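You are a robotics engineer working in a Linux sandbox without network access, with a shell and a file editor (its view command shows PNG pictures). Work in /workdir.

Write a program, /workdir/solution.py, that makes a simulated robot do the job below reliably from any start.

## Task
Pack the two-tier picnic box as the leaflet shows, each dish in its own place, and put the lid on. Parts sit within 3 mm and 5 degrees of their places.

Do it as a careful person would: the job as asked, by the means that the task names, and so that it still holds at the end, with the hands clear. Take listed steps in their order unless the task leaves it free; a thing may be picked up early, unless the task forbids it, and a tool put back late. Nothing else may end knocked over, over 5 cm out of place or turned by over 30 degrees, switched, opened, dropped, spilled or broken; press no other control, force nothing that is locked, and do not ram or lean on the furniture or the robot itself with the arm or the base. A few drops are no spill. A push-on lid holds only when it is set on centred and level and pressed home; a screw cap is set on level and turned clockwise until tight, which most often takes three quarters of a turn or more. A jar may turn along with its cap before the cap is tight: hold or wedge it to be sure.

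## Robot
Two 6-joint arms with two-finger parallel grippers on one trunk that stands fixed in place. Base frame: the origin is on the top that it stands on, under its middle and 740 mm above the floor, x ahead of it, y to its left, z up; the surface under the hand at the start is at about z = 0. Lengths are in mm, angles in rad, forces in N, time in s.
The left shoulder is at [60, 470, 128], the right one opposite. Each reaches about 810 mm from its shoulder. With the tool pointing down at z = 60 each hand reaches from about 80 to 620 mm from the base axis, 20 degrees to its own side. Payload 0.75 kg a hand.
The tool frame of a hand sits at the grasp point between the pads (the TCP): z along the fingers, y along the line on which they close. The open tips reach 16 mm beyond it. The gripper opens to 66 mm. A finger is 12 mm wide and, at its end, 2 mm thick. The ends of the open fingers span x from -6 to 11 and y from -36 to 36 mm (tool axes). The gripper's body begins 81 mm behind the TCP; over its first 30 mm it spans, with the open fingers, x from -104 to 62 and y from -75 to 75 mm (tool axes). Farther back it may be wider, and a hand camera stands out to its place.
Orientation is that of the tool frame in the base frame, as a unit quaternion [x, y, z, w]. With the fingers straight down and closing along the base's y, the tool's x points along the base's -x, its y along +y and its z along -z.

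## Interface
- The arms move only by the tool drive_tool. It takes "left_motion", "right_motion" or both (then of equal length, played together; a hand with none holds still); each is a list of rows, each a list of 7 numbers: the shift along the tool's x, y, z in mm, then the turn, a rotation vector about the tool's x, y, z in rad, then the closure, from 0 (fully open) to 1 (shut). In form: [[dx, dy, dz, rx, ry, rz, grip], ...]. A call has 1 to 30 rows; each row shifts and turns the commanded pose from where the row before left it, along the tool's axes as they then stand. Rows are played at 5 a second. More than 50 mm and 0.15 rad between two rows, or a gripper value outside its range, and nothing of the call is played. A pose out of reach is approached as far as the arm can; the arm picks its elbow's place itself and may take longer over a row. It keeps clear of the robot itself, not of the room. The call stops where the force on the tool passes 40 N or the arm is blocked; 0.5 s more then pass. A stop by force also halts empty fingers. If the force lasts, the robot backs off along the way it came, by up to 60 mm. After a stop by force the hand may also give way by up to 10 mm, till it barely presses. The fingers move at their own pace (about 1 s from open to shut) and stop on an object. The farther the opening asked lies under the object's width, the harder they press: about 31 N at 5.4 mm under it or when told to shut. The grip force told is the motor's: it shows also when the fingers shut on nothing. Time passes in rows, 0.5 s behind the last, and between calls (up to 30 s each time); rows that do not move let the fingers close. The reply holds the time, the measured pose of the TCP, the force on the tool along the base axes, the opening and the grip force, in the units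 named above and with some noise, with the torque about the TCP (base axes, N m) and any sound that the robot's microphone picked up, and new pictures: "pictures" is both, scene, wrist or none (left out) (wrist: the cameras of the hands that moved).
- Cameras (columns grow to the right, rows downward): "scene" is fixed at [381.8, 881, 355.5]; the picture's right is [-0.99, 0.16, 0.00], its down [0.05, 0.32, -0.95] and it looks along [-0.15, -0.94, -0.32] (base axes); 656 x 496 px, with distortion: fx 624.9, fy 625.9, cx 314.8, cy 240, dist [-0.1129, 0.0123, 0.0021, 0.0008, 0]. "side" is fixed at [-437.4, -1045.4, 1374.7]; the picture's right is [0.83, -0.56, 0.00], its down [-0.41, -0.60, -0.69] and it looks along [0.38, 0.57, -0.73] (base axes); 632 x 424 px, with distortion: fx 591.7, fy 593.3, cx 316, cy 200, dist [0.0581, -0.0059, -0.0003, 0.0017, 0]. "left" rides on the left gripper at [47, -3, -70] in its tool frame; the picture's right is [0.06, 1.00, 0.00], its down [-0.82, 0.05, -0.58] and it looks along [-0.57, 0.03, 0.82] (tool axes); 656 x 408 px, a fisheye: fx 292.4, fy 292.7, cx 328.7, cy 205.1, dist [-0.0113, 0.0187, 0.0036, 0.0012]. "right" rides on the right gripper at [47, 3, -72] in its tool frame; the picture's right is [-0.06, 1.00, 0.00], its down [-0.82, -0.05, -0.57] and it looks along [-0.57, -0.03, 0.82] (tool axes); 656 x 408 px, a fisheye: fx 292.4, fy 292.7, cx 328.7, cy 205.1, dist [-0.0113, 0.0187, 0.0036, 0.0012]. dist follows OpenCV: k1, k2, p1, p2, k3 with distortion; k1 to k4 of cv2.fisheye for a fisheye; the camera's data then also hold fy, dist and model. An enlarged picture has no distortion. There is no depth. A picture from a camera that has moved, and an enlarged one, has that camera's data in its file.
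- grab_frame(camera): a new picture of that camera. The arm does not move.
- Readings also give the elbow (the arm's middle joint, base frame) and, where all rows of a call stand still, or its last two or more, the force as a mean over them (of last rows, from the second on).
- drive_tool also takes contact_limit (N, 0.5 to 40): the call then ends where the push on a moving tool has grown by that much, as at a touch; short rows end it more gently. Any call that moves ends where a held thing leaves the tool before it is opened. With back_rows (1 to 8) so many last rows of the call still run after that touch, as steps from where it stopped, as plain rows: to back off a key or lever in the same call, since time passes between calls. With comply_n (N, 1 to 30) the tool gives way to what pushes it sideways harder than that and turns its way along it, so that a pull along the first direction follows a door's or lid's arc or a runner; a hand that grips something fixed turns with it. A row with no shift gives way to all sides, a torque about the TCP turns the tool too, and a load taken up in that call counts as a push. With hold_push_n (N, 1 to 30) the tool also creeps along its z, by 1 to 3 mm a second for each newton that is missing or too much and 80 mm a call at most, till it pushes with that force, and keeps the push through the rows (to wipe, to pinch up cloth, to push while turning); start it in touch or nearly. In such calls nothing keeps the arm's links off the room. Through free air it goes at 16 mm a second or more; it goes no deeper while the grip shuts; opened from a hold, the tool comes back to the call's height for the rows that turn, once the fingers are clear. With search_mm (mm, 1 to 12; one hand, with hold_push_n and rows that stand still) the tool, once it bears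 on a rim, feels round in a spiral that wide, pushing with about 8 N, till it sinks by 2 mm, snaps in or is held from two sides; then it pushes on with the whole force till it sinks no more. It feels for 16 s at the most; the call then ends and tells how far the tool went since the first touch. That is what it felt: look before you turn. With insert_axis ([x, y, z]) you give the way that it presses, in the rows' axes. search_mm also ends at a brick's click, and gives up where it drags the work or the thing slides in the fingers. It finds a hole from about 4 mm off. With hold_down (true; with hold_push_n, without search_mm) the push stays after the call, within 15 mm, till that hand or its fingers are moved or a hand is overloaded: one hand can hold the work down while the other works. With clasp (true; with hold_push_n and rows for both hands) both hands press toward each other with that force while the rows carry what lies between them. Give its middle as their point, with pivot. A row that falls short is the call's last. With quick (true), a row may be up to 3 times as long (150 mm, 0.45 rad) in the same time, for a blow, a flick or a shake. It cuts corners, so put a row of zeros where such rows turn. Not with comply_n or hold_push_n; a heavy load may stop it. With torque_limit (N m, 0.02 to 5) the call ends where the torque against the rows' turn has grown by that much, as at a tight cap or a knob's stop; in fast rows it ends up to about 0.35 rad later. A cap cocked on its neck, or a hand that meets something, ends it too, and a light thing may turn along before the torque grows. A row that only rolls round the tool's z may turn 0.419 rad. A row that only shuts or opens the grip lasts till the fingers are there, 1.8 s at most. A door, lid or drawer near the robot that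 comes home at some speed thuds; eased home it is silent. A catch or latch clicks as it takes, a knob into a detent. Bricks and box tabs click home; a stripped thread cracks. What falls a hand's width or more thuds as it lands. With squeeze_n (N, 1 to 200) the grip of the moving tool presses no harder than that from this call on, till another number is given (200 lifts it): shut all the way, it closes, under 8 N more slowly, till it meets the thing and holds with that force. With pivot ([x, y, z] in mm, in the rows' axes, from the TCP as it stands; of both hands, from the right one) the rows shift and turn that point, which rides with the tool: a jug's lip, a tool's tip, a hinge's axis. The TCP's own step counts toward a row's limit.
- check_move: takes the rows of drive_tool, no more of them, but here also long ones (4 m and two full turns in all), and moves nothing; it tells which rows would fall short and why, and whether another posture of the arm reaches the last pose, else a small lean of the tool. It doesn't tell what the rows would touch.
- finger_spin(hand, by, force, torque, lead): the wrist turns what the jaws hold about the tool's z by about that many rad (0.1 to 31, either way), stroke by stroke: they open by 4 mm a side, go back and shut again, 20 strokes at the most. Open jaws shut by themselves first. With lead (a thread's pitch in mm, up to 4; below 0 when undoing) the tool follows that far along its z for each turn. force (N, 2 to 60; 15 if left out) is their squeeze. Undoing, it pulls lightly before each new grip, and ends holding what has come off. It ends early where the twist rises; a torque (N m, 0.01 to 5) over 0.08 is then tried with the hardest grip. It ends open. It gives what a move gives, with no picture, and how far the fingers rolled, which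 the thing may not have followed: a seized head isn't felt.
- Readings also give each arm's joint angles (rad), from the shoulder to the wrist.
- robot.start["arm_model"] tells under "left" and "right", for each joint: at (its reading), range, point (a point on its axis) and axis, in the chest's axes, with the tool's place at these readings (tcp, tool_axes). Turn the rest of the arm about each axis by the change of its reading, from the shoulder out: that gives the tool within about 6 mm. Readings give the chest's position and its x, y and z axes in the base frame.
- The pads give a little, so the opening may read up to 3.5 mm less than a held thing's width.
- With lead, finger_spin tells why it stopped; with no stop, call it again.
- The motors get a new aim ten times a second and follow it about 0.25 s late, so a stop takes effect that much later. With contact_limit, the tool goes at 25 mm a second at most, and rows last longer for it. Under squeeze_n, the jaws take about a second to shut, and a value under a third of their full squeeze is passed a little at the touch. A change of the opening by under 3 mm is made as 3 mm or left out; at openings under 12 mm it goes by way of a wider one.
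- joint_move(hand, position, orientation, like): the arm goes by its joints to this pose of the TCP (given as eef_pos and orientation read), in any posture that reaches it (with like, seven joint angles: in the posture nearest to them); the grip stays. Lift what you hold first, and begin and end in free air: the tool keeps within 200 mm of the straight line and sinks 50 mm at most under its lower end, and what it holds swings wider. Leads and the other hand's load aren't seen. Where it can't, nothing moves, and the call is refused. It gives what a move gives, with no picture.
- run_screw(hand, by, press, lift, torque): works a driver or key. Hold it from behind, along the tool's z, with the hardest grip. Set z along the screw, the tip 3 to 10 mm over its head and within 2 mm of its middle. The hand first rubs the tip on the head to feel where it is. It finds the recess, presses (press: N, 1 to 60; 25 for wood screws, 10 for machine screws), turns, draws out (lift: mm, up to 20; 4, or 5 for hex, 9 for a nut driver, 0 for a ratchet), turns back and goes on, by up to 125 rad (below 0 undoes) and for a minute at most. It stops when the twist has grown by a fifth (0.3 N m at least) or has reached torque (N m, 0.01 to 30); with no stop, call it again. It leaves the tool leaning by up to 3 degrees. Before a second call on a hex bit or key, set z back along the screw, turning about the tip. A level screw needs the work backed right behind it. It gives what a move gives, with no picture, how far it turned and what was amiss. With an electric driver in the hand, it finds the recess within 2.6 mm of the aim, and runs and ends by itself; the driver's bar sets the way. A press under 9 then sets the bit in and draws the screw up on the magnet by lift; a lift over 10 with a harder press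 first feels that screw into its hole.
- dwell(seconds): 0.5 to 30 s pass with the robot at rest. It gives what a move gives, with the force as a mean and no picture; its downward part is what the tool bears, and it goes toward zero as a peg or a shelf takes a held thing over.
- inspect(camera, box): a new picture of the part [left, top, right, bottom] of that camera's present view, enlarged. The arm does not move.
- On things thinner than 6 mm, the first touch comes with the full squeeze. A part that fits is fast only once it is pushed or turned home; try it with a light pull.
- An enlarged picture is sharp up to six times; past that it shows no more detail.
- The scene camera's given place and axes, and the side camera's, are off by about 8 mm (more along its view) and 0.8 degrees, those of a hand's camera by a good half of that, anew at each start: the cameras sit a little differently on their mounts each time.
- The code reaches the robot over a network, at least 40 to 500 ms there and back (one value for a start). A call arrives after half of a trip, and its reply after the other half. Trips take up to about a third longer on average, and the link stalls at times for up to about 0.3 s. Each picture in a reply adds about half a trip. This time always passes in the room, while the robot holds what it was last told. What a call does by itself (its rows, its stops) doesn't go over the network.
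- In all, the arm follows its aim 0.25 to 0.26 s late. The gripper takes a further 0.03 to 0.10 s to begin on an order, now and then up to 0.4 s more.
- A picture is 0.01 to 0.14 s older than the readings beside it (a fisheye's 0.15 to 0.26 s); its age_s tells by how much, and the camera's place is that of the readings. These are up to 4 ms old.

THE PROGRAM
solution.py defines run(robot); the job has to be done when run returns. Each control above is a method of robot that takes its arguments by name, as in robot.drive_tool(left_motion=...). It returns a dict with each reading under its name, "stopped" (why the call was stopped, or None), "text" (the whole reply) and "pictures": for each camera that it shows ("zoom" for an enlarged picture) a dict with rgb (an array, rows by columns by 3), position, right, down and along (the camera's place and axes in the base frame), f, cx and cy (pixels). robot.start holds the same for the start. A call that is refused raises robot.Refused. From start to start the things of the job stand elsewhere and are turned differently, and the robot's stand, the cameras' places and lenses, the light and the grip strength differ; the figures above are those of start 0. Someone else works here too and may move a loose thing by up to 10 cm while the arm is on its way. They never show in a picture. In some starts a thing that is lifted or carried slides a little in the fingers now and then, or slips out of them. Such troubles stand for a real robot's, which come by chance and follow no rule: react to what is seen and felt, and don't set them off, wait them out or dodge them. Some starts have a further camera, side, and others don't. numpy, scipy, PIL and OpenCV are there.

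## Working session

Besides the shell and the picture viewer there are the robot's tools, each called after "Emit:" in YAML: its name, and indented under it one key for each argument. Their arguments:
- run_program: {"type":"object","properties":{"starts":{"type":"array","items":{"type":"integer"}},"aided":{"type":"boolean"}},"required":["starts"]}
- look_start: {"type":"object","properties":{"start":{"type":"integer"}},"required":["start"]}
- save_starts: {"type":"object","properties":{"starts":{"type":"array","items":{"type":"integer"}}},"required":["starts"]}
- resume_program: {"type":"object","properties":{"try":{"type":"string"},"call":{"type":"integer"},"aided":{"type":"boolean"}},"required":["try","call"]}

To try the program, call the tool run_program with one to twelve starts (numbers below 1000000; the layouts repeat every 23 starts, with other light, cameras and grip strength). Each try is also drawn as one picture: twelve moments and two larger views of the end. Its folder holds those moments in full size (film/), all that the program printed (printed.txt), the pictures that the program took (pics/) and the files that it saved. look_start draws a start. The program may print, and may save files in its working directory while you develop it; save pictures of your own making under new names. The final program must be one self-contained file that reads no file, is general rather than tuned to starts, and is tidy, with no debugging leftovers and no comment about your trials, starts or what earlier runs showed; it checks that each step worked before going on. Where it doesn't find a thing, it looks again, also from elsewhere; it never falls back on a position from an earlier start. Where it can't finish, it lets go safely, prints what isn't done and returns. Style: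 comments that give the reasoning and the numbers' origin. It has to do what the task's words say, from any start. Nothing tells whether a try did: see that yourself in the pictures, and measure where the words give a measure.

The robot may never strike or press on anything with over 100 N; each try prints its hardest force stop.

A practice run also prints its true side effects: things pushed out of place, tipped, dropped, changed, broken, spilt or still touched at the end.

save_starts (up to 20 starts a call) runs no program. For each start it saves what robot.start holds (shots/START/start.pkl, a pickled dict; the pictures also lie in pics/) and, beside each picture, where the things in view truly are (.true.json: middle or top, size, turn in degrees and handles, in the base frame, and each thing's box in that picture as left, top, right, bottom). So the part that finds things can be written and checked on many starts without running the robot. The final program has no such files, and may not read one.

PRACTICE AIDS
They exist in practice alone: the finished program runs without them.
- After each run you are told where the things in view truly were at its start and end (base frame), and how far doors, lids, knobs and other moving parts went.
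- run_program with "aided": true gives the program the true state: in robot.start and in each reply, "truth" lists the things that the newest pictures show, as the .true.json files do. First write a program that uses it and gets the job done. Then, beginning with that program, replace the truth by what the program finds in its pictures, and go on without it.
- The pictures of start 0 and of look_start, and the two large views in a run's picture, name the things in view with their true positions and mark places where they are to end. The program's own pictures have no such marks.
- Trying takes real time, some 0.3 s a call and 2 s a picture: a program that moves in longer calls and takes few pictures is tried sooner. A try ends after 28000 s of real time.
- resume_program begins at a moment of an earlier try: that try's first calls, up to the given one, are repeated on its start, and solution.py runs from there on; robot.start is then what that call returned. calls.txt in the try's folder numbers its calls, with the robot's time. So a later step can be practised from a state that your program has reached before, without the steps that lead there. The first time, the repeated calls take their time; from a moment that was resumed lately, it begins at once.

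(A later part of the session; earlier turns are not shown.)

```bash
cd /workdir && wc -l src/* && cat src/10_geom.py src/20_view.py src/30_arm.py
```

```text
   96 src/10_geom.py
   86 src/20_view.py
  281 src/30_arm.py
  195 src/40_fit.py
  347 src/50_things.py
   72 src/60_calibrate.py
  113 src/70_plan.py
  469 src/80_pack.py
   28 src/90_run.py
 1687 total
from contextlib import suppress
from copy import copy
from dataclasses import dataclass
from itertools import product

import cv2
import numpy as np
from scipy.ndimage import map_coordinates
from scipy.optimize import least_squares
from scipy.spatial.transform import Rotation

DEG = np.pi / 180


class Trouble(Exception):
    """A step did not come out as intended; the message says how."""


# ---------------------------------------------------------------------------
# Poses are 4 x 4 matrices; lengths are in mm, angles in rad.
# ---------------------------------------------------------------------------

def pose(position=(0, 0, 0), turn=(0, 0, 0)):
    """The pose with this origin and this rotation vector."""
    T = np.eye(4)
    T[:3, :3] = cv2.Rodrigues(np.asarray(turn, float))[0]
    T[:3, 3] = position
    return T


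def shift(x=0, y=0, z=0):
    return pose((x, y, z))


def spin(yaw):
    return pose(turn=(0, 0, yaw))


def flat(x, y, z, yaw):
    return pose((x, y, z), (0, 0, yaw))


def inv(T):
    return np.linalg.inv(T)


def apply(T, points):
    return np.asarray(points, float) @ T[:3, :3].T + T[:3, 3]


def twist(T):
    """Origin and rotation vector of a pose as six numbers."""
    return np.r_[T[:3, 3], Rotation.from_matrix(T[:3, :3]).as_rotvec()]


def yaw_of(T):
    return np.arctan2(T[1, 0], T[0, 0])


def levelled(T, z):
    return flat(T[0, 3], T[1, 3], z, yaw_of(T))


def raised(T, z):
    """T, lifted to the height z if it lies lower."""
    return shift(z=max(z - T[2, 3], 0)) @ T


def apart(A, B):
    """The distance between two poses as seen from above."""
    return np.linalg.norm(A[:2, 3] - B[:2, 3])


def wrap(angle, period=2 * np.pi):
    return (angle + period / 2) % period - period / 2


def unit(v):
    return v / (np.linalg.norm(v, axis=-1, keepdims=True) + 1e-12)


def between(A, B, share):
    """The pose that lies this share of the straight way from A to B."""
    step = twist(inv(A) @ B) * share
    return A @ pose(step[:3], step[3:])


def hand(yaw, lean=0.0, cant=0.0):
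    """A tool that points down, its camera looking along the heading yaw.

    lean swings the fingertips forward about the line on which they close;
    cant swings them to the left of the heading.
    """
    return (spin(yaw) @ pose(turn=(0, np.pi, 0)) @ pose(turn=(0, -lean, 0))
            @ pose(turn=(-cant, 0, 0)))


# ---------------------------------------------------------------------------
# Pictures
# ---------------------------------------------------------------------------

def stated_pose(picture):
    """A camera's pose as the robot states it, from the motors' readings."""
    axes = np.array([picture["right"], picture["down"], picture["along"]], float).T
    u, _, vt = np.linalg.svd(axes)
    T = shift(*picture["position"])
    T[:3, :3] = u @ vt
    return T


class View:
    """One picture of a hand camera, with the camera's calibrated pose."""

    def __init__(self, picture, camera_pose, gains):
        # What was blown out to white has to stay white under the gains.
        balanced = np.minimum(picture["rgb"] * gains, 255 * gains.min())
        self.rgb = cv2.GaussianBlur(balanced.astype(np.float32), (0, 0), 0.7)
        self.pose = camera_pose
        self.cues = {}
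        self.focal = np.array([picture["f"], picture.get("fy", picture["f"])])
        self.centre = np.array([picture["cx"], picture["cy"]])
        self.fisheye = picture["dist"][:4] if picture.get("model") == "fisheye" else None
        self.grain = np.sqrt(self.focal[0] / 292)   # an enlarged picture shows a model's faults more plainly
        self.blind = np.zeros(self.rgb.shape[:2], np.uint8)
        if self.fisheye is not None:
            # The lens lights a circle as wide as the picture.
            rows, cols = np.indices(self.blind.shape)
            self.blind[np.hypot(cols - self.centre[0], rows - self.centre[1]) > 312] = 1

    def cue(self, function):
        """An image computed from the picture's colours, kept for further use."""
        if function not in self.cues:
            self.cues[function] = function(*np.moveaxis(self.rgb, -1, 0))
        return self.cues[function]

    def _bend(self, theta):
        return 1 + sum(k * theta ** (2 * i + 2) for i, k in enumerate(self.fisheye))

    def pixels(self, points):
        """Where points of the base frame show in the picture."""
        c = (np.asarray(points, float) - self.pose[:3, 3]) @ self.pose[:3, :3]
        if self.fisheye is None:
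            scale = 1 / np.maximum(c[..., 2], 1e-3)
        else:
            r = np.hypot(c[..., 0], c[..., 1]) + 1e-9
            theta = np.arctan2(r, c[..., 2])
            scale = theta * self._bend(np.minimum(theta, 1.3)) / r
        return self.centre + self.focal * c[..., :2] * scale[..., None]

    def sample(self, image, pixels):
        return map_coordinates(image, [pixels[..., 1], pixels[..., 0]], order=1, mode="nearest")

    def sees(self, pixels):
        """Which of these pixels lie in the picture and are not covered."""
        h, w = self.blind.shape
        u, v = np.rint(pixels[..., 0]).astype(int), np.rint(pixels[..., 1]).astype(int)
        inside = (u >= 2) & (u < w - 2) & (v >= 2) & (v < h - 2)
        return inside & (self.blind[np.clip(v, 0, h - 1), np.clip(u, 0, w - 1)] == 0)

    def cover(self, points, margin=4):
        """Mark what a convex body with these corners hides, plus a margin in pixels."""
        # The fisheye bends straight lines, so points along all chords are drawn.
        share = np.linspace(0, 1, 7)[:, None, None, None]
        chords = (points[:, None] * share + points[None] * (1 - share)).reshape(-1, 3)
        chords = chords[(chords - self.pose[:3, 3]) @ self.pose[:3, 2] > 3]
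        if len(chords) > 2:
            hull = cv2.convexHull(np.clip(self.pixels(chords), -3000, 3000).astype(np.int32))
            cv2.fillConvexPoly(self.blind, hull, 1)
            cv2.polylines(self.blind, [hull], True, 1, 2 * margin + 1)

    def uncovered(self):
        """The same view with nothing marked as hidden."""
        view = copy(self)
        view.blind = np.zeros_like(self.blind)
        return view

    def grey_gains(self):
        """Gains that take out the colour cast, judged by what is nearly grey, as the table is."""
        colours = self.rgb[self.blind == 0]
        low, high = colours.min(1), colours.max(1)
        greys = colours[(low > 50) & (low > 0.7 * high) & (high < 0.96 * colours.max())]
        return np.median(greys.mean(1, keepdims=True) / greys, 0)

# ---------------------------------------------------------------------------
# Arms
# ---------------------------------------------------------------------------

JOINTS = [0, 1, 3, 4, 5, 6]     # the third of the seven listed joints is rigid
# The two links add up to 606 mm; the robot calls the arm stretched near 602.
REACH = 594.0
WRIST_TO_TCP = 199.7
PICTURE_SIZE = (656, 408)

# A finger is a wedge. Per cross-section, measured in the other hand's pictures:
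# z, least x, greatest x and thickness, in the tool's frame.
FINGER_SECTIONS = np.array([(16, -1.5, 9.5, 2), (-36, -22, 21, 25.5), (-47, -28, 29, 28), (-60, -26, 26, 28)])
FINGER = np.array([(x, y, z) for z, *xs, thick in FINGER_SECTIONS for x in xs for y in (0, thick)])
# The fingers' rail and the gripper's body with its cameras, as blocks in the tool's frame.
HAND_BLOCKS = [np.array([(x, y, z) for x in xs for y in (-half, half) for z in zs])
               for xs, half, zs in (((-25, 25), 80, (-70, -110)), ((-115, 62), 25, (-76, -200)))]
NEAR_TCP = np.array([(-15, 0, 10), (15, 0, 10)])
PAD_X = 3.5     # the pads' middle lies this far toward the camera from the TCP


def fingers(opening):
    """The corners of both fingers in the tool's frame."""
    return [(FINGER + (0, opening / 2, 0)) * (1, side, 1) for side in (-1, 1)]


class Arm:
    """One arm: its true pose, and moves that make up for the joints' friction."""

    def __init__(self, robot, side):
        self.robot, self.side = robot, side
        self.sign = 1 if side == "left" else -1
        model = robot.start["arm_model"][side]
        chest = np.array([0, 0, round(robot.start["chest position"][2])])
        self.zero = np.array(model["at"])[JOINTS]
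        self.limits = np.array(model["range"])[JOINTS]
        self.points = np.array(model["point"])[JOINTS] + chest
        self.axes = unit(np.array(model["axis"])[JOINTS])
        self.tool_at_zero = shift(*(model["tcp"] + chest))
        self.tool_at_zero[:3, :3] = Rotation.from_matrix(np.array(model["tool_axes"]).T).as_matrix()
        self.shoulder = self.points[1]
        # What calibration finds: true minus read joint angles, and how the
        # camera truly sits against its stated place.
        self.offsets = np.zeros(6)
        self.mount = np.eye(4)
        self.gains = np.ones(3)
        self.closure = 0.0
        self.held = None                # the pose of what it holds, in the tool's frame
        self.direction = np.zeros(6)    # which way each joint moved last
        self.drift = np.zeros(6)        # the part of its lag that lag() does not foresee
        self.take_in(robot.start)
        self.command = self.read
        self.last_view = self.view_of(robot.start["pictures"][side])

    # -- kinematics ---------------------------------------------------------

    def forward(self, q):
        """The tool's pose at the joint angles q, and its Jacobian."""
        T, axes, points = np.eye(4), [], []
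        for axis, point, angle in zip(self.axes, self.points, q - self.zero):
            axes.append(T[:3, :3] @ axis)
            points.append(apply(T, point))
            joint = pose(turn=axis * angle)
            joint[:3, 3] = point - joint[:3, :3] @ point
            T = T @ joint
        T = T @ self.tool_at_zero
        axes = np.array(axes)
        return T, np.vstack([np.cross(axes, T[:3, 3] - np.array(points)).T, axes.T])

    def inverse(self, T, q):
        """The joint angles nearest to q that give the pose T."""
        for _ in range(40):
            now, jacobian = self.forward(q)
            error = np.r_[T[:3, 3] - now[:3, 3], twist(T @ inv(now))[3:]]
            if np.abs(error[:3]).max() < 0.01 and np.abs(error[3:]).max() < 5e-5:
                return q
            step = np.linalg.solve(jacobian, error)
            q = q + step * min(1, 0.3 / np.abs(step).max())
        raise Trouble(f"the {self.side} arm cannot reach {T[:3, 3].round()}")

    def stretch(self, T):
        """Shoulder-to-wrist distance with the tool at T."""
        return np.linalg.norm(apply(T, (0, 0, -WRIST_TO_TCP)) - self.shoulder)

    def roll(self, T):
        """About how far the wrist is rolled from its middle with the tool at T."""
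        out = apply(T, (0, 0, -WRIST_TO_TCP)) - self.shoulder
        return wrap(np.arctan2(T[1, 1], T[0, 1]) - np.pi / 2 - np.arctan2(out[1], out[0]))

    def joints_for(self, T):
        """The joint angles for the pose T in the arm's usual posture, or None if there are none."""
        if self.stretch(T) > REACH:
            return None
        try:
            q = wrap(self.inverse(T, self.zero))
        except Trouble:
            return None
        return q if np.all((q > self.limits[:, 0] + 0.15) & (q < self.limits[:, 1] - 0.15)) else None

    def within_reach(self, T):
        """T, with the tool tilted toward the shoulder as far as the arm needs to get there."""
        axis = unit(np.cross(T[:3, 3] - self.shoulder, (0, 0, 1)))
        for angle in np.arange(0, 60, 2) * DEG:
            tilted = T.copy()
            tilted[:3, :3] = pose(turn=axis * angle)[:3, :3] @ T[:3, :3]
            if self.stretch(tilted) < REACH - 2:
                break
        return tilted

    def take_in(self, reply):
        self.reply = reply
        self.read = shift(*reply[self.side + "_eef_pos"])
        self.read[:3, :3] = Rotation.from_quat(reply[self.side + "_orientation"]).as_matrix()
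        # The pose is stated more finely than the joint angles are.
        self.q = self.inverse(self.read, np.array(reply[self.side + "_joint angles"])[JOINTS])
        self.width = reply[self.side + "_gripper_width"]

    @property
    def tool(self):
        """Where the tool truly is."""
        return self.forward(self.q + self.offsets)[0]

    def true_camera(self, q, stated, offsets, mount):
        return self.forward(q + offsets)[0] @ inv(self.forward(q)[0]) @ stated @ mount

    # -- moving -------------------------------------------------------------

    def lag(self, q, direction):
        """How far each joint's command lies from where the joint comes to rest.

        Measured on moves through free air: a joint sticks within a band about
        its command, which at the shoulder grows with the arm's lever.
        """
        wrist = apply(self.forward(q)[0], (0, 0, -WRIST_TO_TCP))
        lever = np.linalg.norm((wrist - self.shoulder)[:2])
        middle = np.array([0, -0.048 * lever, -10, 0, 0, 0])
        band = np.array([2, 0.042 * lever, 7, 2.5, 2.5, 2.5])
        return (middle + direction * band) / 1000

    def ask(self, name, **arguments):
        try:
            return getattr(self.robot, name)(**arguments)
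        except self.robot.Refused as refusal:
            raise Trouble(f"{name} was refused: {refusal}") from refusal

    def call(self, name, **arguments):
        self.take_in(self.ask(name, **arguments))
        return self.reply

    def meets_body(self, T):
        """Whether the robot, to keep the hand off its own body, would halt it on its way down to T."""
        command = self.forward(self.joints_for(T) - self.offsets)[0]
        above, beyond = shift(z=80) @ command, shift(x=-4, z=-4) @ command      # with a margin toward the mast
        rows = [[*twist(inv(A) @ B).tolist(), self.closure] for A, B in ((self.command, above), (above, beyond))]
        return "robot's body" in self.ask("check_move", **{self.side + "_motion": rows})["text"]

    def synchronise(self, T):
        """Go to T by the joints: this sets the commanded pose, to which rows add up."""
        self.call("joint_move", hand=self.side, position=T[:3, 3].tolist(),
                  orientation=Rotation.from_matrix(T[:3, :3]).as_quat().tolist())
        self.command = T

    def play(self, commands, rest=0, **options):
        """Drive through these commanded poses, one row each where the limits allow."""
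        rows = []
        for target in commands:
            step = twist(inv(self.command) @ target)
            count = int(max(np.linalg.norm(step[:3]) / 49, np.linalg.norm(step[3:]) / 0.147)) + 1
            start = self.command
            for i in range(count):
                end = between(start, target, (i + 1) / count)
                rows.append([*twist(inv(self.command) @ end).tolist(), self.closure])
                self.command = end
        rows += [[0.0] * 6 + [self.closure]] * rest
        for first in range(0, len(rows), 30):
            reply = self.call("drive_tool", **{self.side + "_motion": rows[first:first + 30]}, **options)
            if reply["stopped"] or "short by" in reply["text"]:
                if "commanded pose is now the measured one" in (reply["stopped"] or ""):
                    self.command = self.read
                else:
                    self.synchronise(self.read)
                self.direction[:] = 0
                raise Trouble(f"the {self.side} arm was stopped: {reply['stopped'] or 'out of reach'}")

    def move(self, *goals, pace=25.0, rest=1, free=True, start=None, **options):
        """Move the true tool along straight lines through the goals, pace mm a row.

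        With free=False the tool may bear on something, so what it falls short
        by is not taken for friction.
        """
        here = self.tool if start is None else start
        path = []
        for goal in goals:
            step = twist(inv(here) @ goal)
            count = int(max(np.linalg.norm(step[:3]), 250 * np.linalg.norm(step[3:])) / pace) + 1
            path += [between(here, goal, (i + 1) / count) for i in range(count)]
            here = goal
        q = self.q if start is None else self.inverse(start, self.q + self.offsets) - self.offsets
        turned_at, direction, commands = q.copy(), self.direction.copy(), []
        for T in path:
            q = self.inverse(T, q + self.offsets) - self.offsets
            if np.any(q < self.limits[:, 0] + 0.05) or np.any(q > self.limits[:, 1] - 0.05):
                raise Trouble(f"a joint of the {self.side} arm would meet its limit")
            # A joint is sent across its band only for more than about half a millimetre.
            moved = np.abs(q - turned_at) > 0.0012
            direction[moved] = np.sign(q - turned_at)[moved]
            turned_at[moved] = q[moved]
            commands.append(self.forward(q + self.lag(q, direction) + self.drift)[0])
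        self.direction = direction
        self.play(commands, rest, **options)
        if free:
            # The aim scatters by about a millimetre, so one move's miss counts only in part.
            self.drift += 0.4 * (self.inverse(self.command, q) - self.q - self.lag(self.q, direction) - self.drift)

    def travel(self, goal, height, pace=40.0):
        """Go up to the height, across, and down to the goal."""
        start, end = (self.within_reach(raised(T, height)) for T in (self.tool, goal))
        postures = [self.joints_for(T) for T in (start, end)]
        if any(q is None for q in postures):
            raise Trouble(f"the {self.side} arm has no way to {goal[:3, 3].round()}")
        # Halfway the hand is turned as the joints would have it, so that the
        # wrist rolls round the side on which it can.
        halfway = self.forward(np.mean(postures, 0))[0]
        halfway[:3, 3] = (start[:3, 3] + end[:3, 3]) / 2
        # The arm trails its command and would cut the corners without a rest.
        self.move(start, start, self.within_reach(halfway), end, end, goal, pace=pace, rest=2)

    def miss(self, goal, points=NEAR_TCP):
        """How far these points of the tool are off at most, sideways and in height."""
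        error = apply(goal, points) - apply(self.tool, points)
        return np.hypot(error[:, 0], error[:, 1]).max(), np.abs(error[:, 2]).max()

    def settle(self, goal, side, height, points=NEAR_TCP):
        """Correct the tool's pose until the readings put it that near to the goal."""
        for _ in range(6):
            if np.all(np.array(self.miss(goal, points)) < (side, height)):
                break
            self.move(goal)
        else: note("      unsettled", np.round(self.miss(goal, points), 1).tolist())  #D

    def grip(self, opening, force=None):
        """Set the fingers to an opening in mm; 0 shuts them with this force."""
        self.closure = float(np.clip(1 - opening / 66, 0, 1))
        self.play([], rest=4, **({} if force is None else {"squeeze_n": force}))

    def holds(self, kind):
        """Whether the fingers, told to shut, rest on something as wide as this thing."""
        # The pads give by up to 2 mm, and soft food by a quarter of its width.
        return self.closure == 1 and 0.75 * kind.width - 2 < self.width < kind.width + 3

    def still_holds(self, kind):
        self.grip(0)    # if the thing has gone, the fingers now shut
        return self.holds(kind)

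    def hide_in(self, view):
        """Mark what this hand covers in the other hand's view."""
        for part in fingers(self.width) + HAND_BLOCKS:
            view.cover(apply(self.tool, part))

    def look(self):
        picture = self.ask("grab_frame", camera=self.side)["pictures"][self.side]
        self.last_view = self.view_of(picture)
        return self.last_view

    def look_closely(self, points):
        """An enlarged picture of the part of the view in which these points lie."""
        # The camera rides with the tool, so the last wide picture tells where they will show.
        pixels = self.last_view.pixels(apply(self.last_view.tool @ inv(self.tool), points))
        low, high = np.maximum(pixels.min(0) - 8, 0), np.minimum(pixels.max(0) + 8, PICTURE_SIZE)
        reply = self.ask("inspect", camera=self.side, box=[int(edge) for edge in (*low, *high)])
        return self.view_of(reply["pictures"]["zoom"])

    def view_of(self, picture):
        stated = stated_pose(picture)
        view = View(picture, self.true_camera(self.q, stated, self.offsets, self.mount), self.gains)
        view.q, view.stated, view.tool = self.q, stated, self.tool
        for finger in fingers(self.width):
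            view.cover(apply(self.tool, finger), 7)
        return view
```

View /workdir/v/b.png

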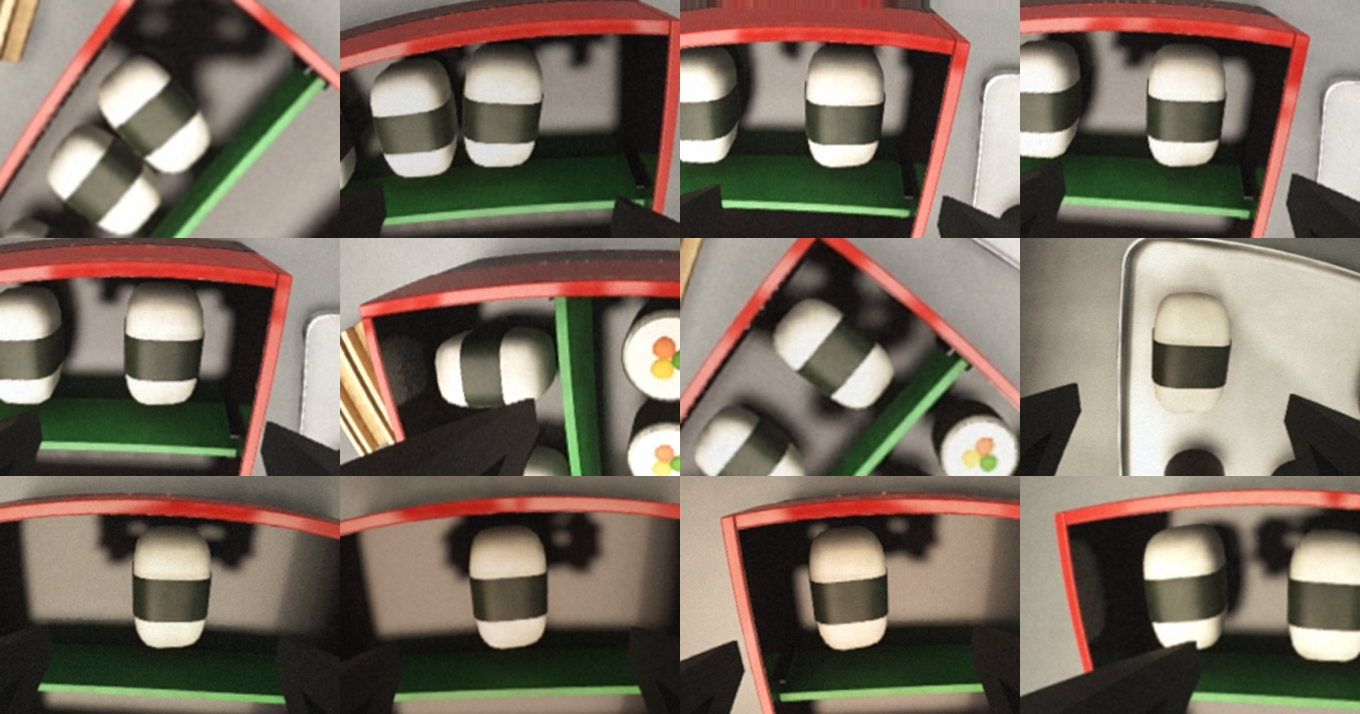

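```bash
cd /workdir && cat src/40_fit.py src/50_things.py
```

```text
# ---------------------------------------------------------------------------
# Fitting a thing's edges to pictures
# ---------------------------------------------------------------------------

class Edges:
    """Points on a thing's edges, in its own frame.

    along is each edge's direction, and upward points across it to the side on
    which the cue (a function of the colours) is the higher, by at least step.
    """

    def __init__(self, points, along, upward, cue, step):
        self.points = np.array(points, float).reshape(-1, 3)
        self.along = np.broadcast_to(along, self.points.shape)
        self.upward = np.broadcast_to(upward, self.points.shape)
        self.cue, self.step = cue, step

    def find(self, view, T, reach):
        """Seek the edges within reach pixels of where they would show with the thing at T.

        Returns the pixels found, the edges' normals in the picture, and for each
        point whether it is in view and whether an edge was found for it.
        """
        expected = view.pixels(apply(T, self.points))
        tangent = unit(view.pixels(apply(T, self.points + 0.1 * self.along)) - expected)
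        normal = tangent[:, ::-1] * (1, -1)
        uphill = view.pixels(apply(T, self.points + 0.1 * self.upward)) - expected
        normal *= np.sign(np.sum(uphill * normal, 1))[:, None]
        offsets = np.arange(-reach - 1.5, reach + 1.51, 0.5)
        across = expected[:, None] + offsets[None, :, None] * normal[:, None]
        profile = view.sample(view.cue(self.cue), across)
        rise = profile[:, 4:] - profile[:, :-4]
        offsets = offsets[2:-2]
        # Of two edges that are alike, the nearer is the likelier.
        best = np.argmax((rise * (1 - 0.4 * (offsets / reach) ** 2))[:, 1:-1], 1) + 1
        each = np.arange(len(best))
        for _ in range(2):
            best = np.clip(best + np.argmax(rise[each[:, None], best[:, None] + (-1, 0, 1)], 1) - 1,
                           1, len(offsets) - 2)
        before, peak, after = (rise[each, best + k] for k in (-1, 0, 1))
        vertex = 0.5 * (before - after) / np.minimum(before - 2 * peak + after, -1e-6)
        found = expected + (offsets[best] + 0.5 * np.clip(vertex, -1, 1))[:, None] * normal
        in_view = view.sees(expected)
        return found, normal, in_view, in_view & view.sees(found) & (peak > self.step)


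def rectangle(length, width, z, cue, step, inward=1):
    """A level rectangle with points 4 mm apart, which leave out its corners."""
    points, along, upward = [], [], []
    for axis, size, other in ((0, length, width), (1, width, length)):
        for side in (-1, 1):
            for place in np.arange(-size / 2 + 3, size / 2 - 2.9, 4):
                points.append(np.eye(3)[axis] * place + np.eye(3)[1 - axis] * side * other / 2 + (0, 0, z))
                along.append(np.eye(3)[axis])
                upward.append(-np.eye(3)[1 - axis] * side * inward)
    return Edges(points, along, upward, cue, step)


def arc(radius, z, centre, angles):
    """Points on a level circle, its direction there, and the way to its middle."""
    out = np.stack([np.cos(angles), np.sin(angles), 0 * angles], 1)
    return out * radius + (*centre, z), np.cross((0, 0, 1), out), -out


def circle(radius, z, cue, step, centre=(0, 0), count=48):
    return Edges(*arc(radius, z, centre, np.linspace(0, 2 * np.pi, count, endpoint=False)), cue, step)


def line(start, end, upward, cue, step, spacing=3):
    count = int(np.linalg.norm(np.subtract(end, start)) / spacing) + 1
    return Edges(np.linspace(start, end, count), unit(np.subtract(end, start)), upward, cue, step)


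def slab(eye, size, bottom, cue, step):
    """The outline of a block: the edges between a face that shows and one that does not."""
    half = np.array(size) / 2
    middle = np.array([0, 0, bottom + half[2]])
    edges = []
    for axis, a, b in ((0, 1, 2), (1, 2, 0), (2, 0, 1)):
        for side_a in (-1, 1):
            for side_b in (-1, 1):
                if (side_a * (eye - middle)[a] > half[a]) != (side_b * (eye - middle)[b] > half[b]):
                    out = side_a * np.eye(3)[a] + side_b * np.eye(3)[b]
                    run = np.eye(3)[axis] * (half[axis] - 1)
                    # Short edges get their points closer together, so that they count.
                    edges.append(line(middle + out * half - run, middle + out * half + run, -out,
                                      cue, step, np.clip(half[axis] / 10, 1, 4)))
    return edges


@dataclass
class Fit:
    pose: np.ndarray
    count: int          # edge points that agree with the pose
    share: float        # of those in view
    covariance: np.ndarray  # of the pose, along and about the thing's axes


BLOOM = 0.3     # pixels by which blur makes bright parts look larger
# How far a guess may be off, along and about a thing's own axes.
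ON_A_LEVEL = (20, 20, 0.4, 1e-3, 1e-3, 0.3)
ANYHOW = (20, 20, 20, 0.3, 0.3, 0.3)


def fit(views, model, guess, doubt, slack=5.0):
    """Refine a thing's pose until its edges lie on those in the pictures.

    model(eye) lists the edges as seen from a point of the thing's frame. They
    are sought within slack mm at first, and then ever more narrowly.
    """
    T, doubt = guess, np.r_[doubt, BLOOM]     # how much bloom there truly is, is a seventh unknown
    sizes = [0.01] * 3 + [1e-4] * 3
    nudges = [pose(d[:3], d[3:]) for d in np.diag(sizes)]
    for narrowing in (1, 0.65, 0.4, 0.25, 0.15, 0.1):
        sets = []
        for view in views:
            eye = apply(inv(T), view.pose[:3, 3])
            for edges in model(eye):
                pixels_per_mm = view.focal[0] / np.linalg.norm(edges.points - eye, axis=1).mean()
                reach = max(slack * narrowing * pixels_per_mm, 2.5 * view.grain)
                each = np.ones(len(edges.points))
                sets.append((view, edges.points, *edges.find(view, T, reach), each * reach, each * view.grain))
        in_view, usable, reach, grain = (np.concatenate([s[k] for s in sets]) for k in (4, 5, 6, 7))

        def misses(T):
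            return np.concatenate([np.sum((found - view.pixels(apply(T, points))) * normal, 1)
                                   for view, points, found, normal, *_ in sets]) + BLOOM

        miss = misses(T)
        slopes = np.stack([(miss - misses(T @ nudge)) / size for nudge, size in zip(nudges, sizes)]
                          + [np.ones(len(miss))], 1)
        so_far, step = np.r_[twist(inv(guess) @ T), 0], np.zeros(7)
        for divisor in (1, 2, 3, 3):
            scale = np.maximum(reach / divisor, 1.5 * grain)
            weight = usable / (1 + ((miss - slopes @ step) / scale) ** 2) ** 2 / grain ** 2
            normal_matrix = slopes.T @ (slopes * weight[:, None]) + np.diag(doubt ** -2)
            step = np.linalg.solve(normal_matrix, slopes.T @ (weight * miss) - so_far / doubt ** 2)
        T = T @ pose(step[:3], step[3:6])
    count = int(np.sum(usable & (np.abs(miss - slopes @ step) < 0.52 * reach)))
    return Fit(T, count, count / max(in_view.sum(), 1), inv(normal_matrix)[:6, :6])


def search(view, kind, z, centre, half, count=1, step=2.0):
    """The likeliest poses of a thing that stands on the level z, best first.

    kind.pattern(mean) scores all places at once, from 0 to 1. mean(cue, points)
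    gives it the cue's mean over these points of the thing's top.
    """
    border, size = int(kind.radius / step) + 9, 2 * int(half / step) + 1
    ticks = step * (np.arange(size + 2 * border) - border - size // 2)
    x, y = np.meshgrid(centre[0] + ticks, centre[1] + ticks, indexing="ij")
    pixels = view.pixels(np.stack([x, y, np.full_like(x, z + kind.top)], -1))
    seen = view.sees(pixels)
    plans = {}

    def mean(cue, points, yaw):
        if cue not in plans:
            plans[cue] = np.float32([view.sample(view.cue(cue), pixels) * seen, seen])
        total = np.zeros((2, size, size), np.float32)
        for i, j in np.rint(points @ spin(yaw)[:2, :2].T / step).astype(int) + border:
            total += plans[cue][:, i:i + size, j:j + size]
        return np.where(total[1] > len(points) / 2, total[0] / np.maximum(total[1], 1), np.nan)

    scores = np.nan_to_num([kind.pattern(lambda cue, points: mean(cue, points, yaw)) for yaw in kind.yaws])
    score, turn = np.max(scores, 0), np.argmax(scores, 0)
    x, y = x[border:-border, border:-border], y[border:-border, border:-border]
    places = []
    while len(places) < count and score.max() > kind.least_score:
        i = np.unravel_index(score.argmax(), score.shape)
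        places.append(flat(x[i], y[i], z, kind.yaws[turn[i]]))
        score[np.hypot(x - x[i], y - y[i]) < 24] = 0
    return places


def find(view, kind, z, centre, half, count=2):
    """The fits of all such things that show near a place on the level z."""
    fits = [fit([view], kind.edges, guess, ON_A_LEVEL) for guess in search(view, kind, z, centre, half, count=count)]
    return [found for found in fits if kind.accepts(found)]


def ring(inner, outer, centre=(0, 0), count=40):
    """Points spread evenly over a ring, each a golden angle on from the last."""
    radius, angle = np.sqrt(np.linspace(inner ** 2, outer ** 2, count)), 2.39996 * np.arange(count)
    return np.stack([radius * np.cos(angle), radius * np.sin(angle)], 1) + centre


def patch(u, v, half_u, half_v, counts=(3, 3)):
    return np.array([(u + a, v + b) for a in np.linspace(-half_u, half_u, counts[0])
                     for b in np.linspace(-half_v, half_v, counts[1])])


def frame(size, outside):
    """Points round a rectangle, this far outside it."""
    return rectangle(size[0] + 2 * outside, size[1] + 2 * outside, 0, None, None).points[::4, :2]

# ---------------------------------------------------------------------------
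# Colour cues
# ---------------------------------------------------------------------------

def ramp(value, low, high):
    return np.clip((value - low) / (high - low), 0, 1)


def hue(r, g, b):
    """In degrees: red is 0, yellow 60 and green 120."""
    return np.degrees(np.arctan2(np.sqrt(3) * (g - b), 2 * r - g - b))


def saturation(r, g, b):
    high = np.maximum(np.maximum(r, g), b)
    return (high - np.minimum(np.minimum(r, g), b)) / (high + 8)


def shade(least_hue, most_hue, least_saturation):
    """A cue that is 1 on these hues and falls to 0 within 8 degrees, or as the colour pales."""
    def cue(r, g, b):
        h = hue(r, g, b)
        return (ramp(h, least_hue - 8, least_hue) * ramp(h, most_hue + 8, most_hue)
                * ramp(saturation(r, g, b), least_saturation / 2, least_saturation))
    return cue


def redness(r, g, b):
    return r - (g + b) / 2


def greenness(r, g, b):
    return g - (r + b) / 2


def goldness(r, g, b):
    return g - b


def yellowness(r, g, b):
    return (r + g) / 2 - b


def brightness(r, g, b):
    return (r + g) / 2


def darkness(r, g, b):
    return -g


def blackness(r, g, b):
    return -r


is_orange, is_gold = shade(19, 34, 0.35), shade(40, 62, 0.12)
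is_bean_green, is_green = shade(85, 105, 0.45), shade(85, 135, 0.18)


def is_red(r, g, b):
    return shade(-8, 8, 0.2)(r, g, b) * ramp(r - g, 12, 30)


def is_maroon(r, g, b):
    return shade(-15, 5, 0.28)(r, g, b) * ramp(saturation(r, g, b), 0.72, 0.6) * ramp(r, 200, 165)


def is_pale(r, g, b):
    return ramp(r, 140, 180) * ramp(np.abs(r - g), 35, 20)


# ---------------------------------------------------------------------------
# The things. Each has its origin in the middle of its underside and its length
# along x. Sizes were measured in enlarged pictures.
# ---------------------------------------------------------------------------

INNER = (186.0, 146.0)
OUTER = (196.0, 156.0)
FOOT = 6    # how deep the red tier and the lid sink into the tier below


class Kind:
    """What the program knows of a kind of thing.

    body lists upright columns that enclose it: x, y, half length, half width,
    a radius by which that rectangle is grown, and the height.
    """
    yaws = [0.0]        # turns under which it is sought
    least_score = 0.3   # of its pattern
    least_share = 0.7   # of its edge points in view that have to be found
    least_count = 15
    # How it is held: the turns that leave it the same, the width between the
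    # pads, the squeeze, the tips' depths under its top, and the tool's leans.
    turns = np.array([0, 180]) * DEG
    spots = [(0, 0)]
    squeeze = 200       # no limit
    level = 0           # the height at which it waits
    number = 1
    play = (4, 4, 4, 0.04, 0.04, 0.02)      # how far it may have shifted in the fingers
    is_round = is_cover = False

    def accepts(self, found):
        return found.share >= self.least_share and found.count >= self.least_count

    def locate(self, view, guess):
        """Its fit in a close view in which it should stand at about the guess, or None."""
        fits = [fit([view], self.edges, self.like(T, guess), ON_A_LEVEL)
                for T in search(view, self, guess[2, 3], guess[:2, 3], 20)]
        fits = [found for found in fits if self.accepts(found)]
        # Reflections can spoil its pattern; then nearly all its edges have to tell.
        found = fit([view], self.edges, guess, ON_A_LEVEL)
        if found.share > 0.8 and self.accepts(found):
            fits.append(found)
        return max(fits, key=lambda found: found.count, default=None)

    def like(self, T, other):
        """Its pose T, turned by one of its symmetries to be most like the other pose."""
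        return min((T @ spin(turn) for turn in self.turns), key=lambda S: abs(wrap(yaw_of(S) - yaw_of(other))))

    def angle_between(self, T, other):
        """The angle between two of its poses, apart from what its symmetry allows."""
        error = twist(inv(other) @ self.like(T, other))[3:]
        return np.linalg.norm(error[:2] if self.is_round else error)

    def highest_corner(self, T, goal):
        """How far it stands above its goal at most, when at T."""
        return apply(inv(goal) @ T, self.corners()[::2])[:, 2].max()

    def corners(self):
        """The corners of a block that encloses it; every second one is on its underside."""
        body = np.array(self.body, float)
        half = np.max(np.abs(body[:, :2]) + body[:, 2:4] + body[:, 4:5], 0)
        return np.array([(x, y, z) for x in (-half[0], half[0]) for y in (-half[1], half[1])
                         for z in (0, body[:, 5].max())])


class Dish(Kind):
    turns = np.arange(-180, 180, 7.5) * DEG
    is_round = True
    leans = np.arange(-10, 31, 5) * DEG
    squeeze = 4         # well under the 7 N that dent soft food
    # One picture cannot tell a squeezed dish's height from its place along the pads.
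    # Its weight draws it down, so that is the way in which it is taken to slide.
    play = (1e-3, 1, 4, 0.01, 0.03, 0.003)
    squash = (1, 1, 1)  # its size between the pads over its own size

    def held_edges(self, eye):
        edges = self.edges(eye)
        for each in edges:
            each.points *= self.squash
        return edges


class Tier(Kind):
    radius = 126
    yaws = np.arange(-180, 0, 4) * DEG
    least_share = 0.8
    width, depths, leans = 5, [34], [0]
    spots = [(0, -75.5), (0, 75.5)]     # the middles of the long walls
    is_cover = True

    def __init__(self, name, floor, top, red_inside):
        self.name, self.floor, self.top, self.red_inside = name, floor, top, red_inside
        self.body = [wall for side in (-1, 1)
                     for wall in ((side * 95.5, 0, 2.5, 78, 0, top), (0, side * 75.5, 98, 2.5, 0, top))]

    def hide_in(self, view, T):
        """Mark what those of its walls cover that the camera sees from outside."""
        eye = apply(inv(T), view.pose[:3, 3])
        for x, y, half_x, half_y, _, top in self.body:
            if eye[0] * x + eye[1] * y > x * x + y * y:
                view.cover(apply(T, list(product((x - half_x, x + half_x), (y - half_y, y + half_y), (0, top)))), 2)

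    def pattern(self, mean):
        if self.red_inside:
            return mean(is_red, frame(INNER, -4)) - mean(is_red, frame(INNER, 3))
        return mean(is_red, frame(INNER, 2.5)) - mean(is_red, frame(INNER, -5))

    def edges(self, eye):
        # The rim's inner edge always parts red from black. A black outside is lost in reflections.
        if self.red_inside:
            return [rectangle(*INNER, self.top, redness, 12)]
        # At a grazing angle a lacquered wall mirrors the table, so the eye counts as nearer to the middle.
        return ([rectangle(*np.subtract(INNER, 0.6), self.top, redness, 12, -1)]
                + slab(eye * (0.88, 0.88, 1), (*np.subtract(OUTER, 0.3), self.top - FOOT), FOOT, redness, 12))


class Cup(Dish):
    top, radius, least_count = 34, 26, 30
    body = [(0, 0, 0, 0, radius, top)]
    width, depths, squash = 52, [10, 13, 16], (1, 0.97, 1)

    def __init__(self, name, filling, cue, fill=(24.3, 26)):
        self.name, self.filling, self.cue = name, filling, cue
        self.fill = fill    # the radius and the height of the filling's edge

    def pattern(self, mean):
        if self.filling is is_pale:     # as pale as the table may be, so the green cup has to tell
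            return mean(is_pale, ring(0, 20)) * np.sqrt(mean(is_green, ring(23, 27)))
        return mean(self.filling, ring(0, 22)) * (1 - mean(self.filling, ring(27, 34))) ** 2

    def edges(self, eye):
        """The filling's outline: its own edge, or the rim where that hides it."""
        edges = circle(*self.fill, self.cue, 10)
        at_rim = edges.points + (eye - edges.points) * (self.top - self.fill[1]) / (eye[2] - self.fill[1])
        hidden = np.hypot(at_rim[:, 0], at_rim[:, 1]) > 25.6
        edges.points[hidden] = circle(25.6, self.top, None, None).points[hidden]
        return [edges]


class Roll(Dish):
    name, top, radius = "sushi roll", 28, 18
    least_score, least_share = 0.06, 0.4
    body = [(0, 0, 0, 0, radius, top)]
    width, depths, squash = 36, [8, 11, 14], (1.04, 0.9, 1.04)
    level, number = 4, 4    # they wait on the tray

    def pattern(self, mean):
        rice = mean(brightness, ring(11, 15))
        white = ramp(rice, 110, 160) * ramp(mean(saturation, ring(11, 15)), 0.25, 0.15)
        filling = (ramp(mean(yellowness, ring(0, 8)) - mean(yellowness, ring(11, 15)), 0, 40)
                   * ramp(mean(is_green, ring(0, 9)), 0, 0.06))
        # From above, the thin nori is nearly lost in the glare of rice and tray, so it counts little.
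        return white * filling * ramp(1 - mean(brightness, ring(16.5, 19)) / rice, -0.15, 0.3)

    def edges(self, eye):
        return [circle(16.7, self.top, brightness, 10)]


def outline_of(profile, eye):
    """The two corners of a convex profile at which it turns away from the eye, in the profile's plane."""
    sight, to_middle = profile - eye, profile.mean(0) - eye
    angle = np.arctan2(to_middle[0] * sight[:, 1] - to_middle[1] * sight[:, 0], sight @ to_middle)
    return profile[[angle.argmin(), angle.argmax()]]


class Barrel(Dish):
    name, top, radius = "rice barrel", 31, 26
    yaws = np.arange(-90, 90, 7.5) * DEG
    least_score, least_share = 0.15, 0.5
    body = [(0, 0, 18, 8, 8, top)]
    width, depths, turns = 32, [14, 17], Kind.turns
    level, number, is_round = 4, 3, False
    band = 9.2      # half the width of the strip of nori

    def __init__(self):
        # The cross-section is a square with well-rounded corners.
        angle = np.linspace(0, 2 * np.pi, 240, endpoint=False)
        out = np.stack([np.cos(angle), np.sin(angle)], 1)
        self.profile = (out / np.sum(np.abs(out) ** 3, 1, keepdims=True) ** (1 / 3)) * 16.5 + (0, 16)

    def pattern(self, mean):
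        nori = np.max([mean(brightness, patch(0, v, 7, 4)) for v in (-9, 0, 9)], 0)
        rice = np.min([mean(brightness, patch(u, v, 3.5, 4)) for u in (-17, 17) for v in (-6, 6)], 0)
        coloured = mean(saturation, patch(0, 0, 20, 9, (5, 3)))
        return ramp(1 - nori / rice, 0, 0.8) * ramp(coloured, 0.3, 0.2) * ramp(rice, 110, 160)

    def edges(self, eye):
        profile = self.profile[::6]
        tangent = unit(np.roll(profile, -1, 0) - np.roll(profile, 1, 0))
        facing = np.sum(unit(eye[1:] - profile) * tangent[:, ::-1] * (1, -1), 1) > 0.35
        edges = [Edges(np.insert(profile[facing], 0, side * self.band, 1), np.insert(tangent[facing], 0, 0, 1),
                       (side, 0, 0), brightness, 12) for side in (-1, 1)]
        # The nori's outline shows on the white tray, that of the rice on the black floor.
        for y, z in outline_of(self.profile, eye[1:]):
            out = np.array([0, y, z - 16])
            edges.append(line((-8, y, z), (8, y, z), out, brightness, 12, 2))
            edges += [line((side * 11.5, y, z), (side * 15.5, y, z), -out, brightness, 25, 2) for side in (-1, 1)]
        return edges


class Divider(Kind):
    top, thickness = 38, 4
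    yaws = np.arange(-180, 0, 2) * DEG
    least_score, least_share = 0.25, 0.6
    width, depths, leans = thickness, [15], np.array([0, 10, 20]) * DEG
    level = 6               # in the rack
    play = (4, 1, 3, 0.01, 0.05, 0.01)
    # The first is beside the notch, and clear of the divider that crosses there.
    # The others, like the leans, are for when the robot's mast is in the way.
    spots = [(-24, 0), (-46, 0), (-68, 0)]

    def __init__(self, name, length, colour, cue):
        self.name, self.length, self.colour, self.cue = name, length, colour, cue
        self.radius = length / 2
        self.body = [(0, 0, length / 2, self.thickness / 2, 0, self.top)]

    def pattern(self, mean):
        end = self.length / 2
        along = [mean(self.colour, patch(u, 0, half, 0, (8, 1))) for u, half in ((9 - end, 7), (0, end - 20), (end - 9, 7))]
        past = [mean(self.colour, patch(u, 0, 4, 0, (4, 1))) for u in (-end - 7, end + 7)]
        beside = [mean(self.colour, patch(0, v, end, 0, (16, 1))) for v in (-5, 5)]
        return np.prod(along, 0) * (1 - np.min(past, 0)) * (1 - 0.5 * np.max(past, 0)) * (1 - 0.8 * np.min(beside, 0))

    def edges(self, eye):
        return slab(eye, (self.length, self.thickness, self.top), 0, self.cue, 8)

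    def ends(self, eye):
        return [line((x, -1, self.top), (x, 1, self.top), (-x, 0, 0), self.cue, 15, 0.5)
                for x in (-self.length / 2, self.length / 2)]

    def locate(self, view, guess):
        # The hand sees it end-on; then only the far end tells where it stands lengthwise.
        found = fit([view], self.edges, guess, (1e-3, 20, 1e-3, 1e-5, 1e-5, 0.3))
        by_end = fit([view], self.ends, found.pose, (20, 1e-3, 1e-3, 1e-5, 1e-5, 1e-5), slack=10)
        if by_end.count >= 3:
            found.pose = by_end.pose
        return found if self.accepts(found) else None


class Lid(Kind):
    name, top, radius = "lid", 18, 126
    yaws = np.arange(-180, 0, 3) * DEG
    least_score, least_share = 0.13, 0.6
    body = [(0, 0, 98, 78, 0, top), (0, 0, 22, 5, 0, 42)]
    width, depths, leans = 10, [-5], np.arange(0, 21, 5) * DEG     # held by its handle, down to 5 mm over the plate
    is_cover = True
    flowers = [(-51, 31.2), (51, -31.2)]

    def pattern(self, mean):
        score = 1
        for centre in self.flowers:
            petals = mean(brightness, ring(8, 17, centre))
            score = (score * np.sqrt(ramp(1 - mean(brightness, ring(24, 30, centre)) / petals, 0, 0.6))
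                     * np.sqrt(ramp(mean(redness, ring(0, 5, centre)) - mean(redness, ring(8, 17, centre)), 0, 60)))
        return score * ramp(mean(saturation, frame(OUTER, -10)), 0.3, 0.2)

    def edges(self, eye):
        edges = slab(eye, (*OUTER, self.top - FOOT), FOOT, blackness, 10)
        for centre, first in zip(self.flowers, (0, 180)):
            petals = [arc(8.6, self.top, centre + 12 * np.array([np.cos(angle), np.sin(angle)]),
                          angle + np.linspace(-70, 70, 7) * DEG) for angle in (first + 72 * np.arange(5)) * DEG]
            edges += [Edges(*np.concatenate(petals, 1), yellowness, 15),
                      circle(5.3, self.top, darkness, 10, centre=centre, count=16)]
        return edges


BLACK, RED = Tier("black tier", 5, 52, True), Tier("red tier", 11, 58, False)
LONG_GOLD = Divider("long gold divider", 185, is_gold, goldness)
SHORT_GOLD = Divider("short gold divider", 145, is_gold, goldness)
GREEN = Divider("green divider", 185, is_green, greenness)
POTATO = Cup("potato salad cup", is_pale, lambda r, g, b: r - 0.8 * g)
CARROT = Cup("carrot salad cup", is_orange, lambda r, g, b: r - b)
BLACK_BEAN = Cup("black bean cup", is_maroon, darkness, (25.2, 29.6))
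GREEN_BEAN = Cup("green bean cup", is_bean_green, lambda r, g, b: g - r)
ROLL, BARREL, LID = Roll(), Barrel(), Lid()
```

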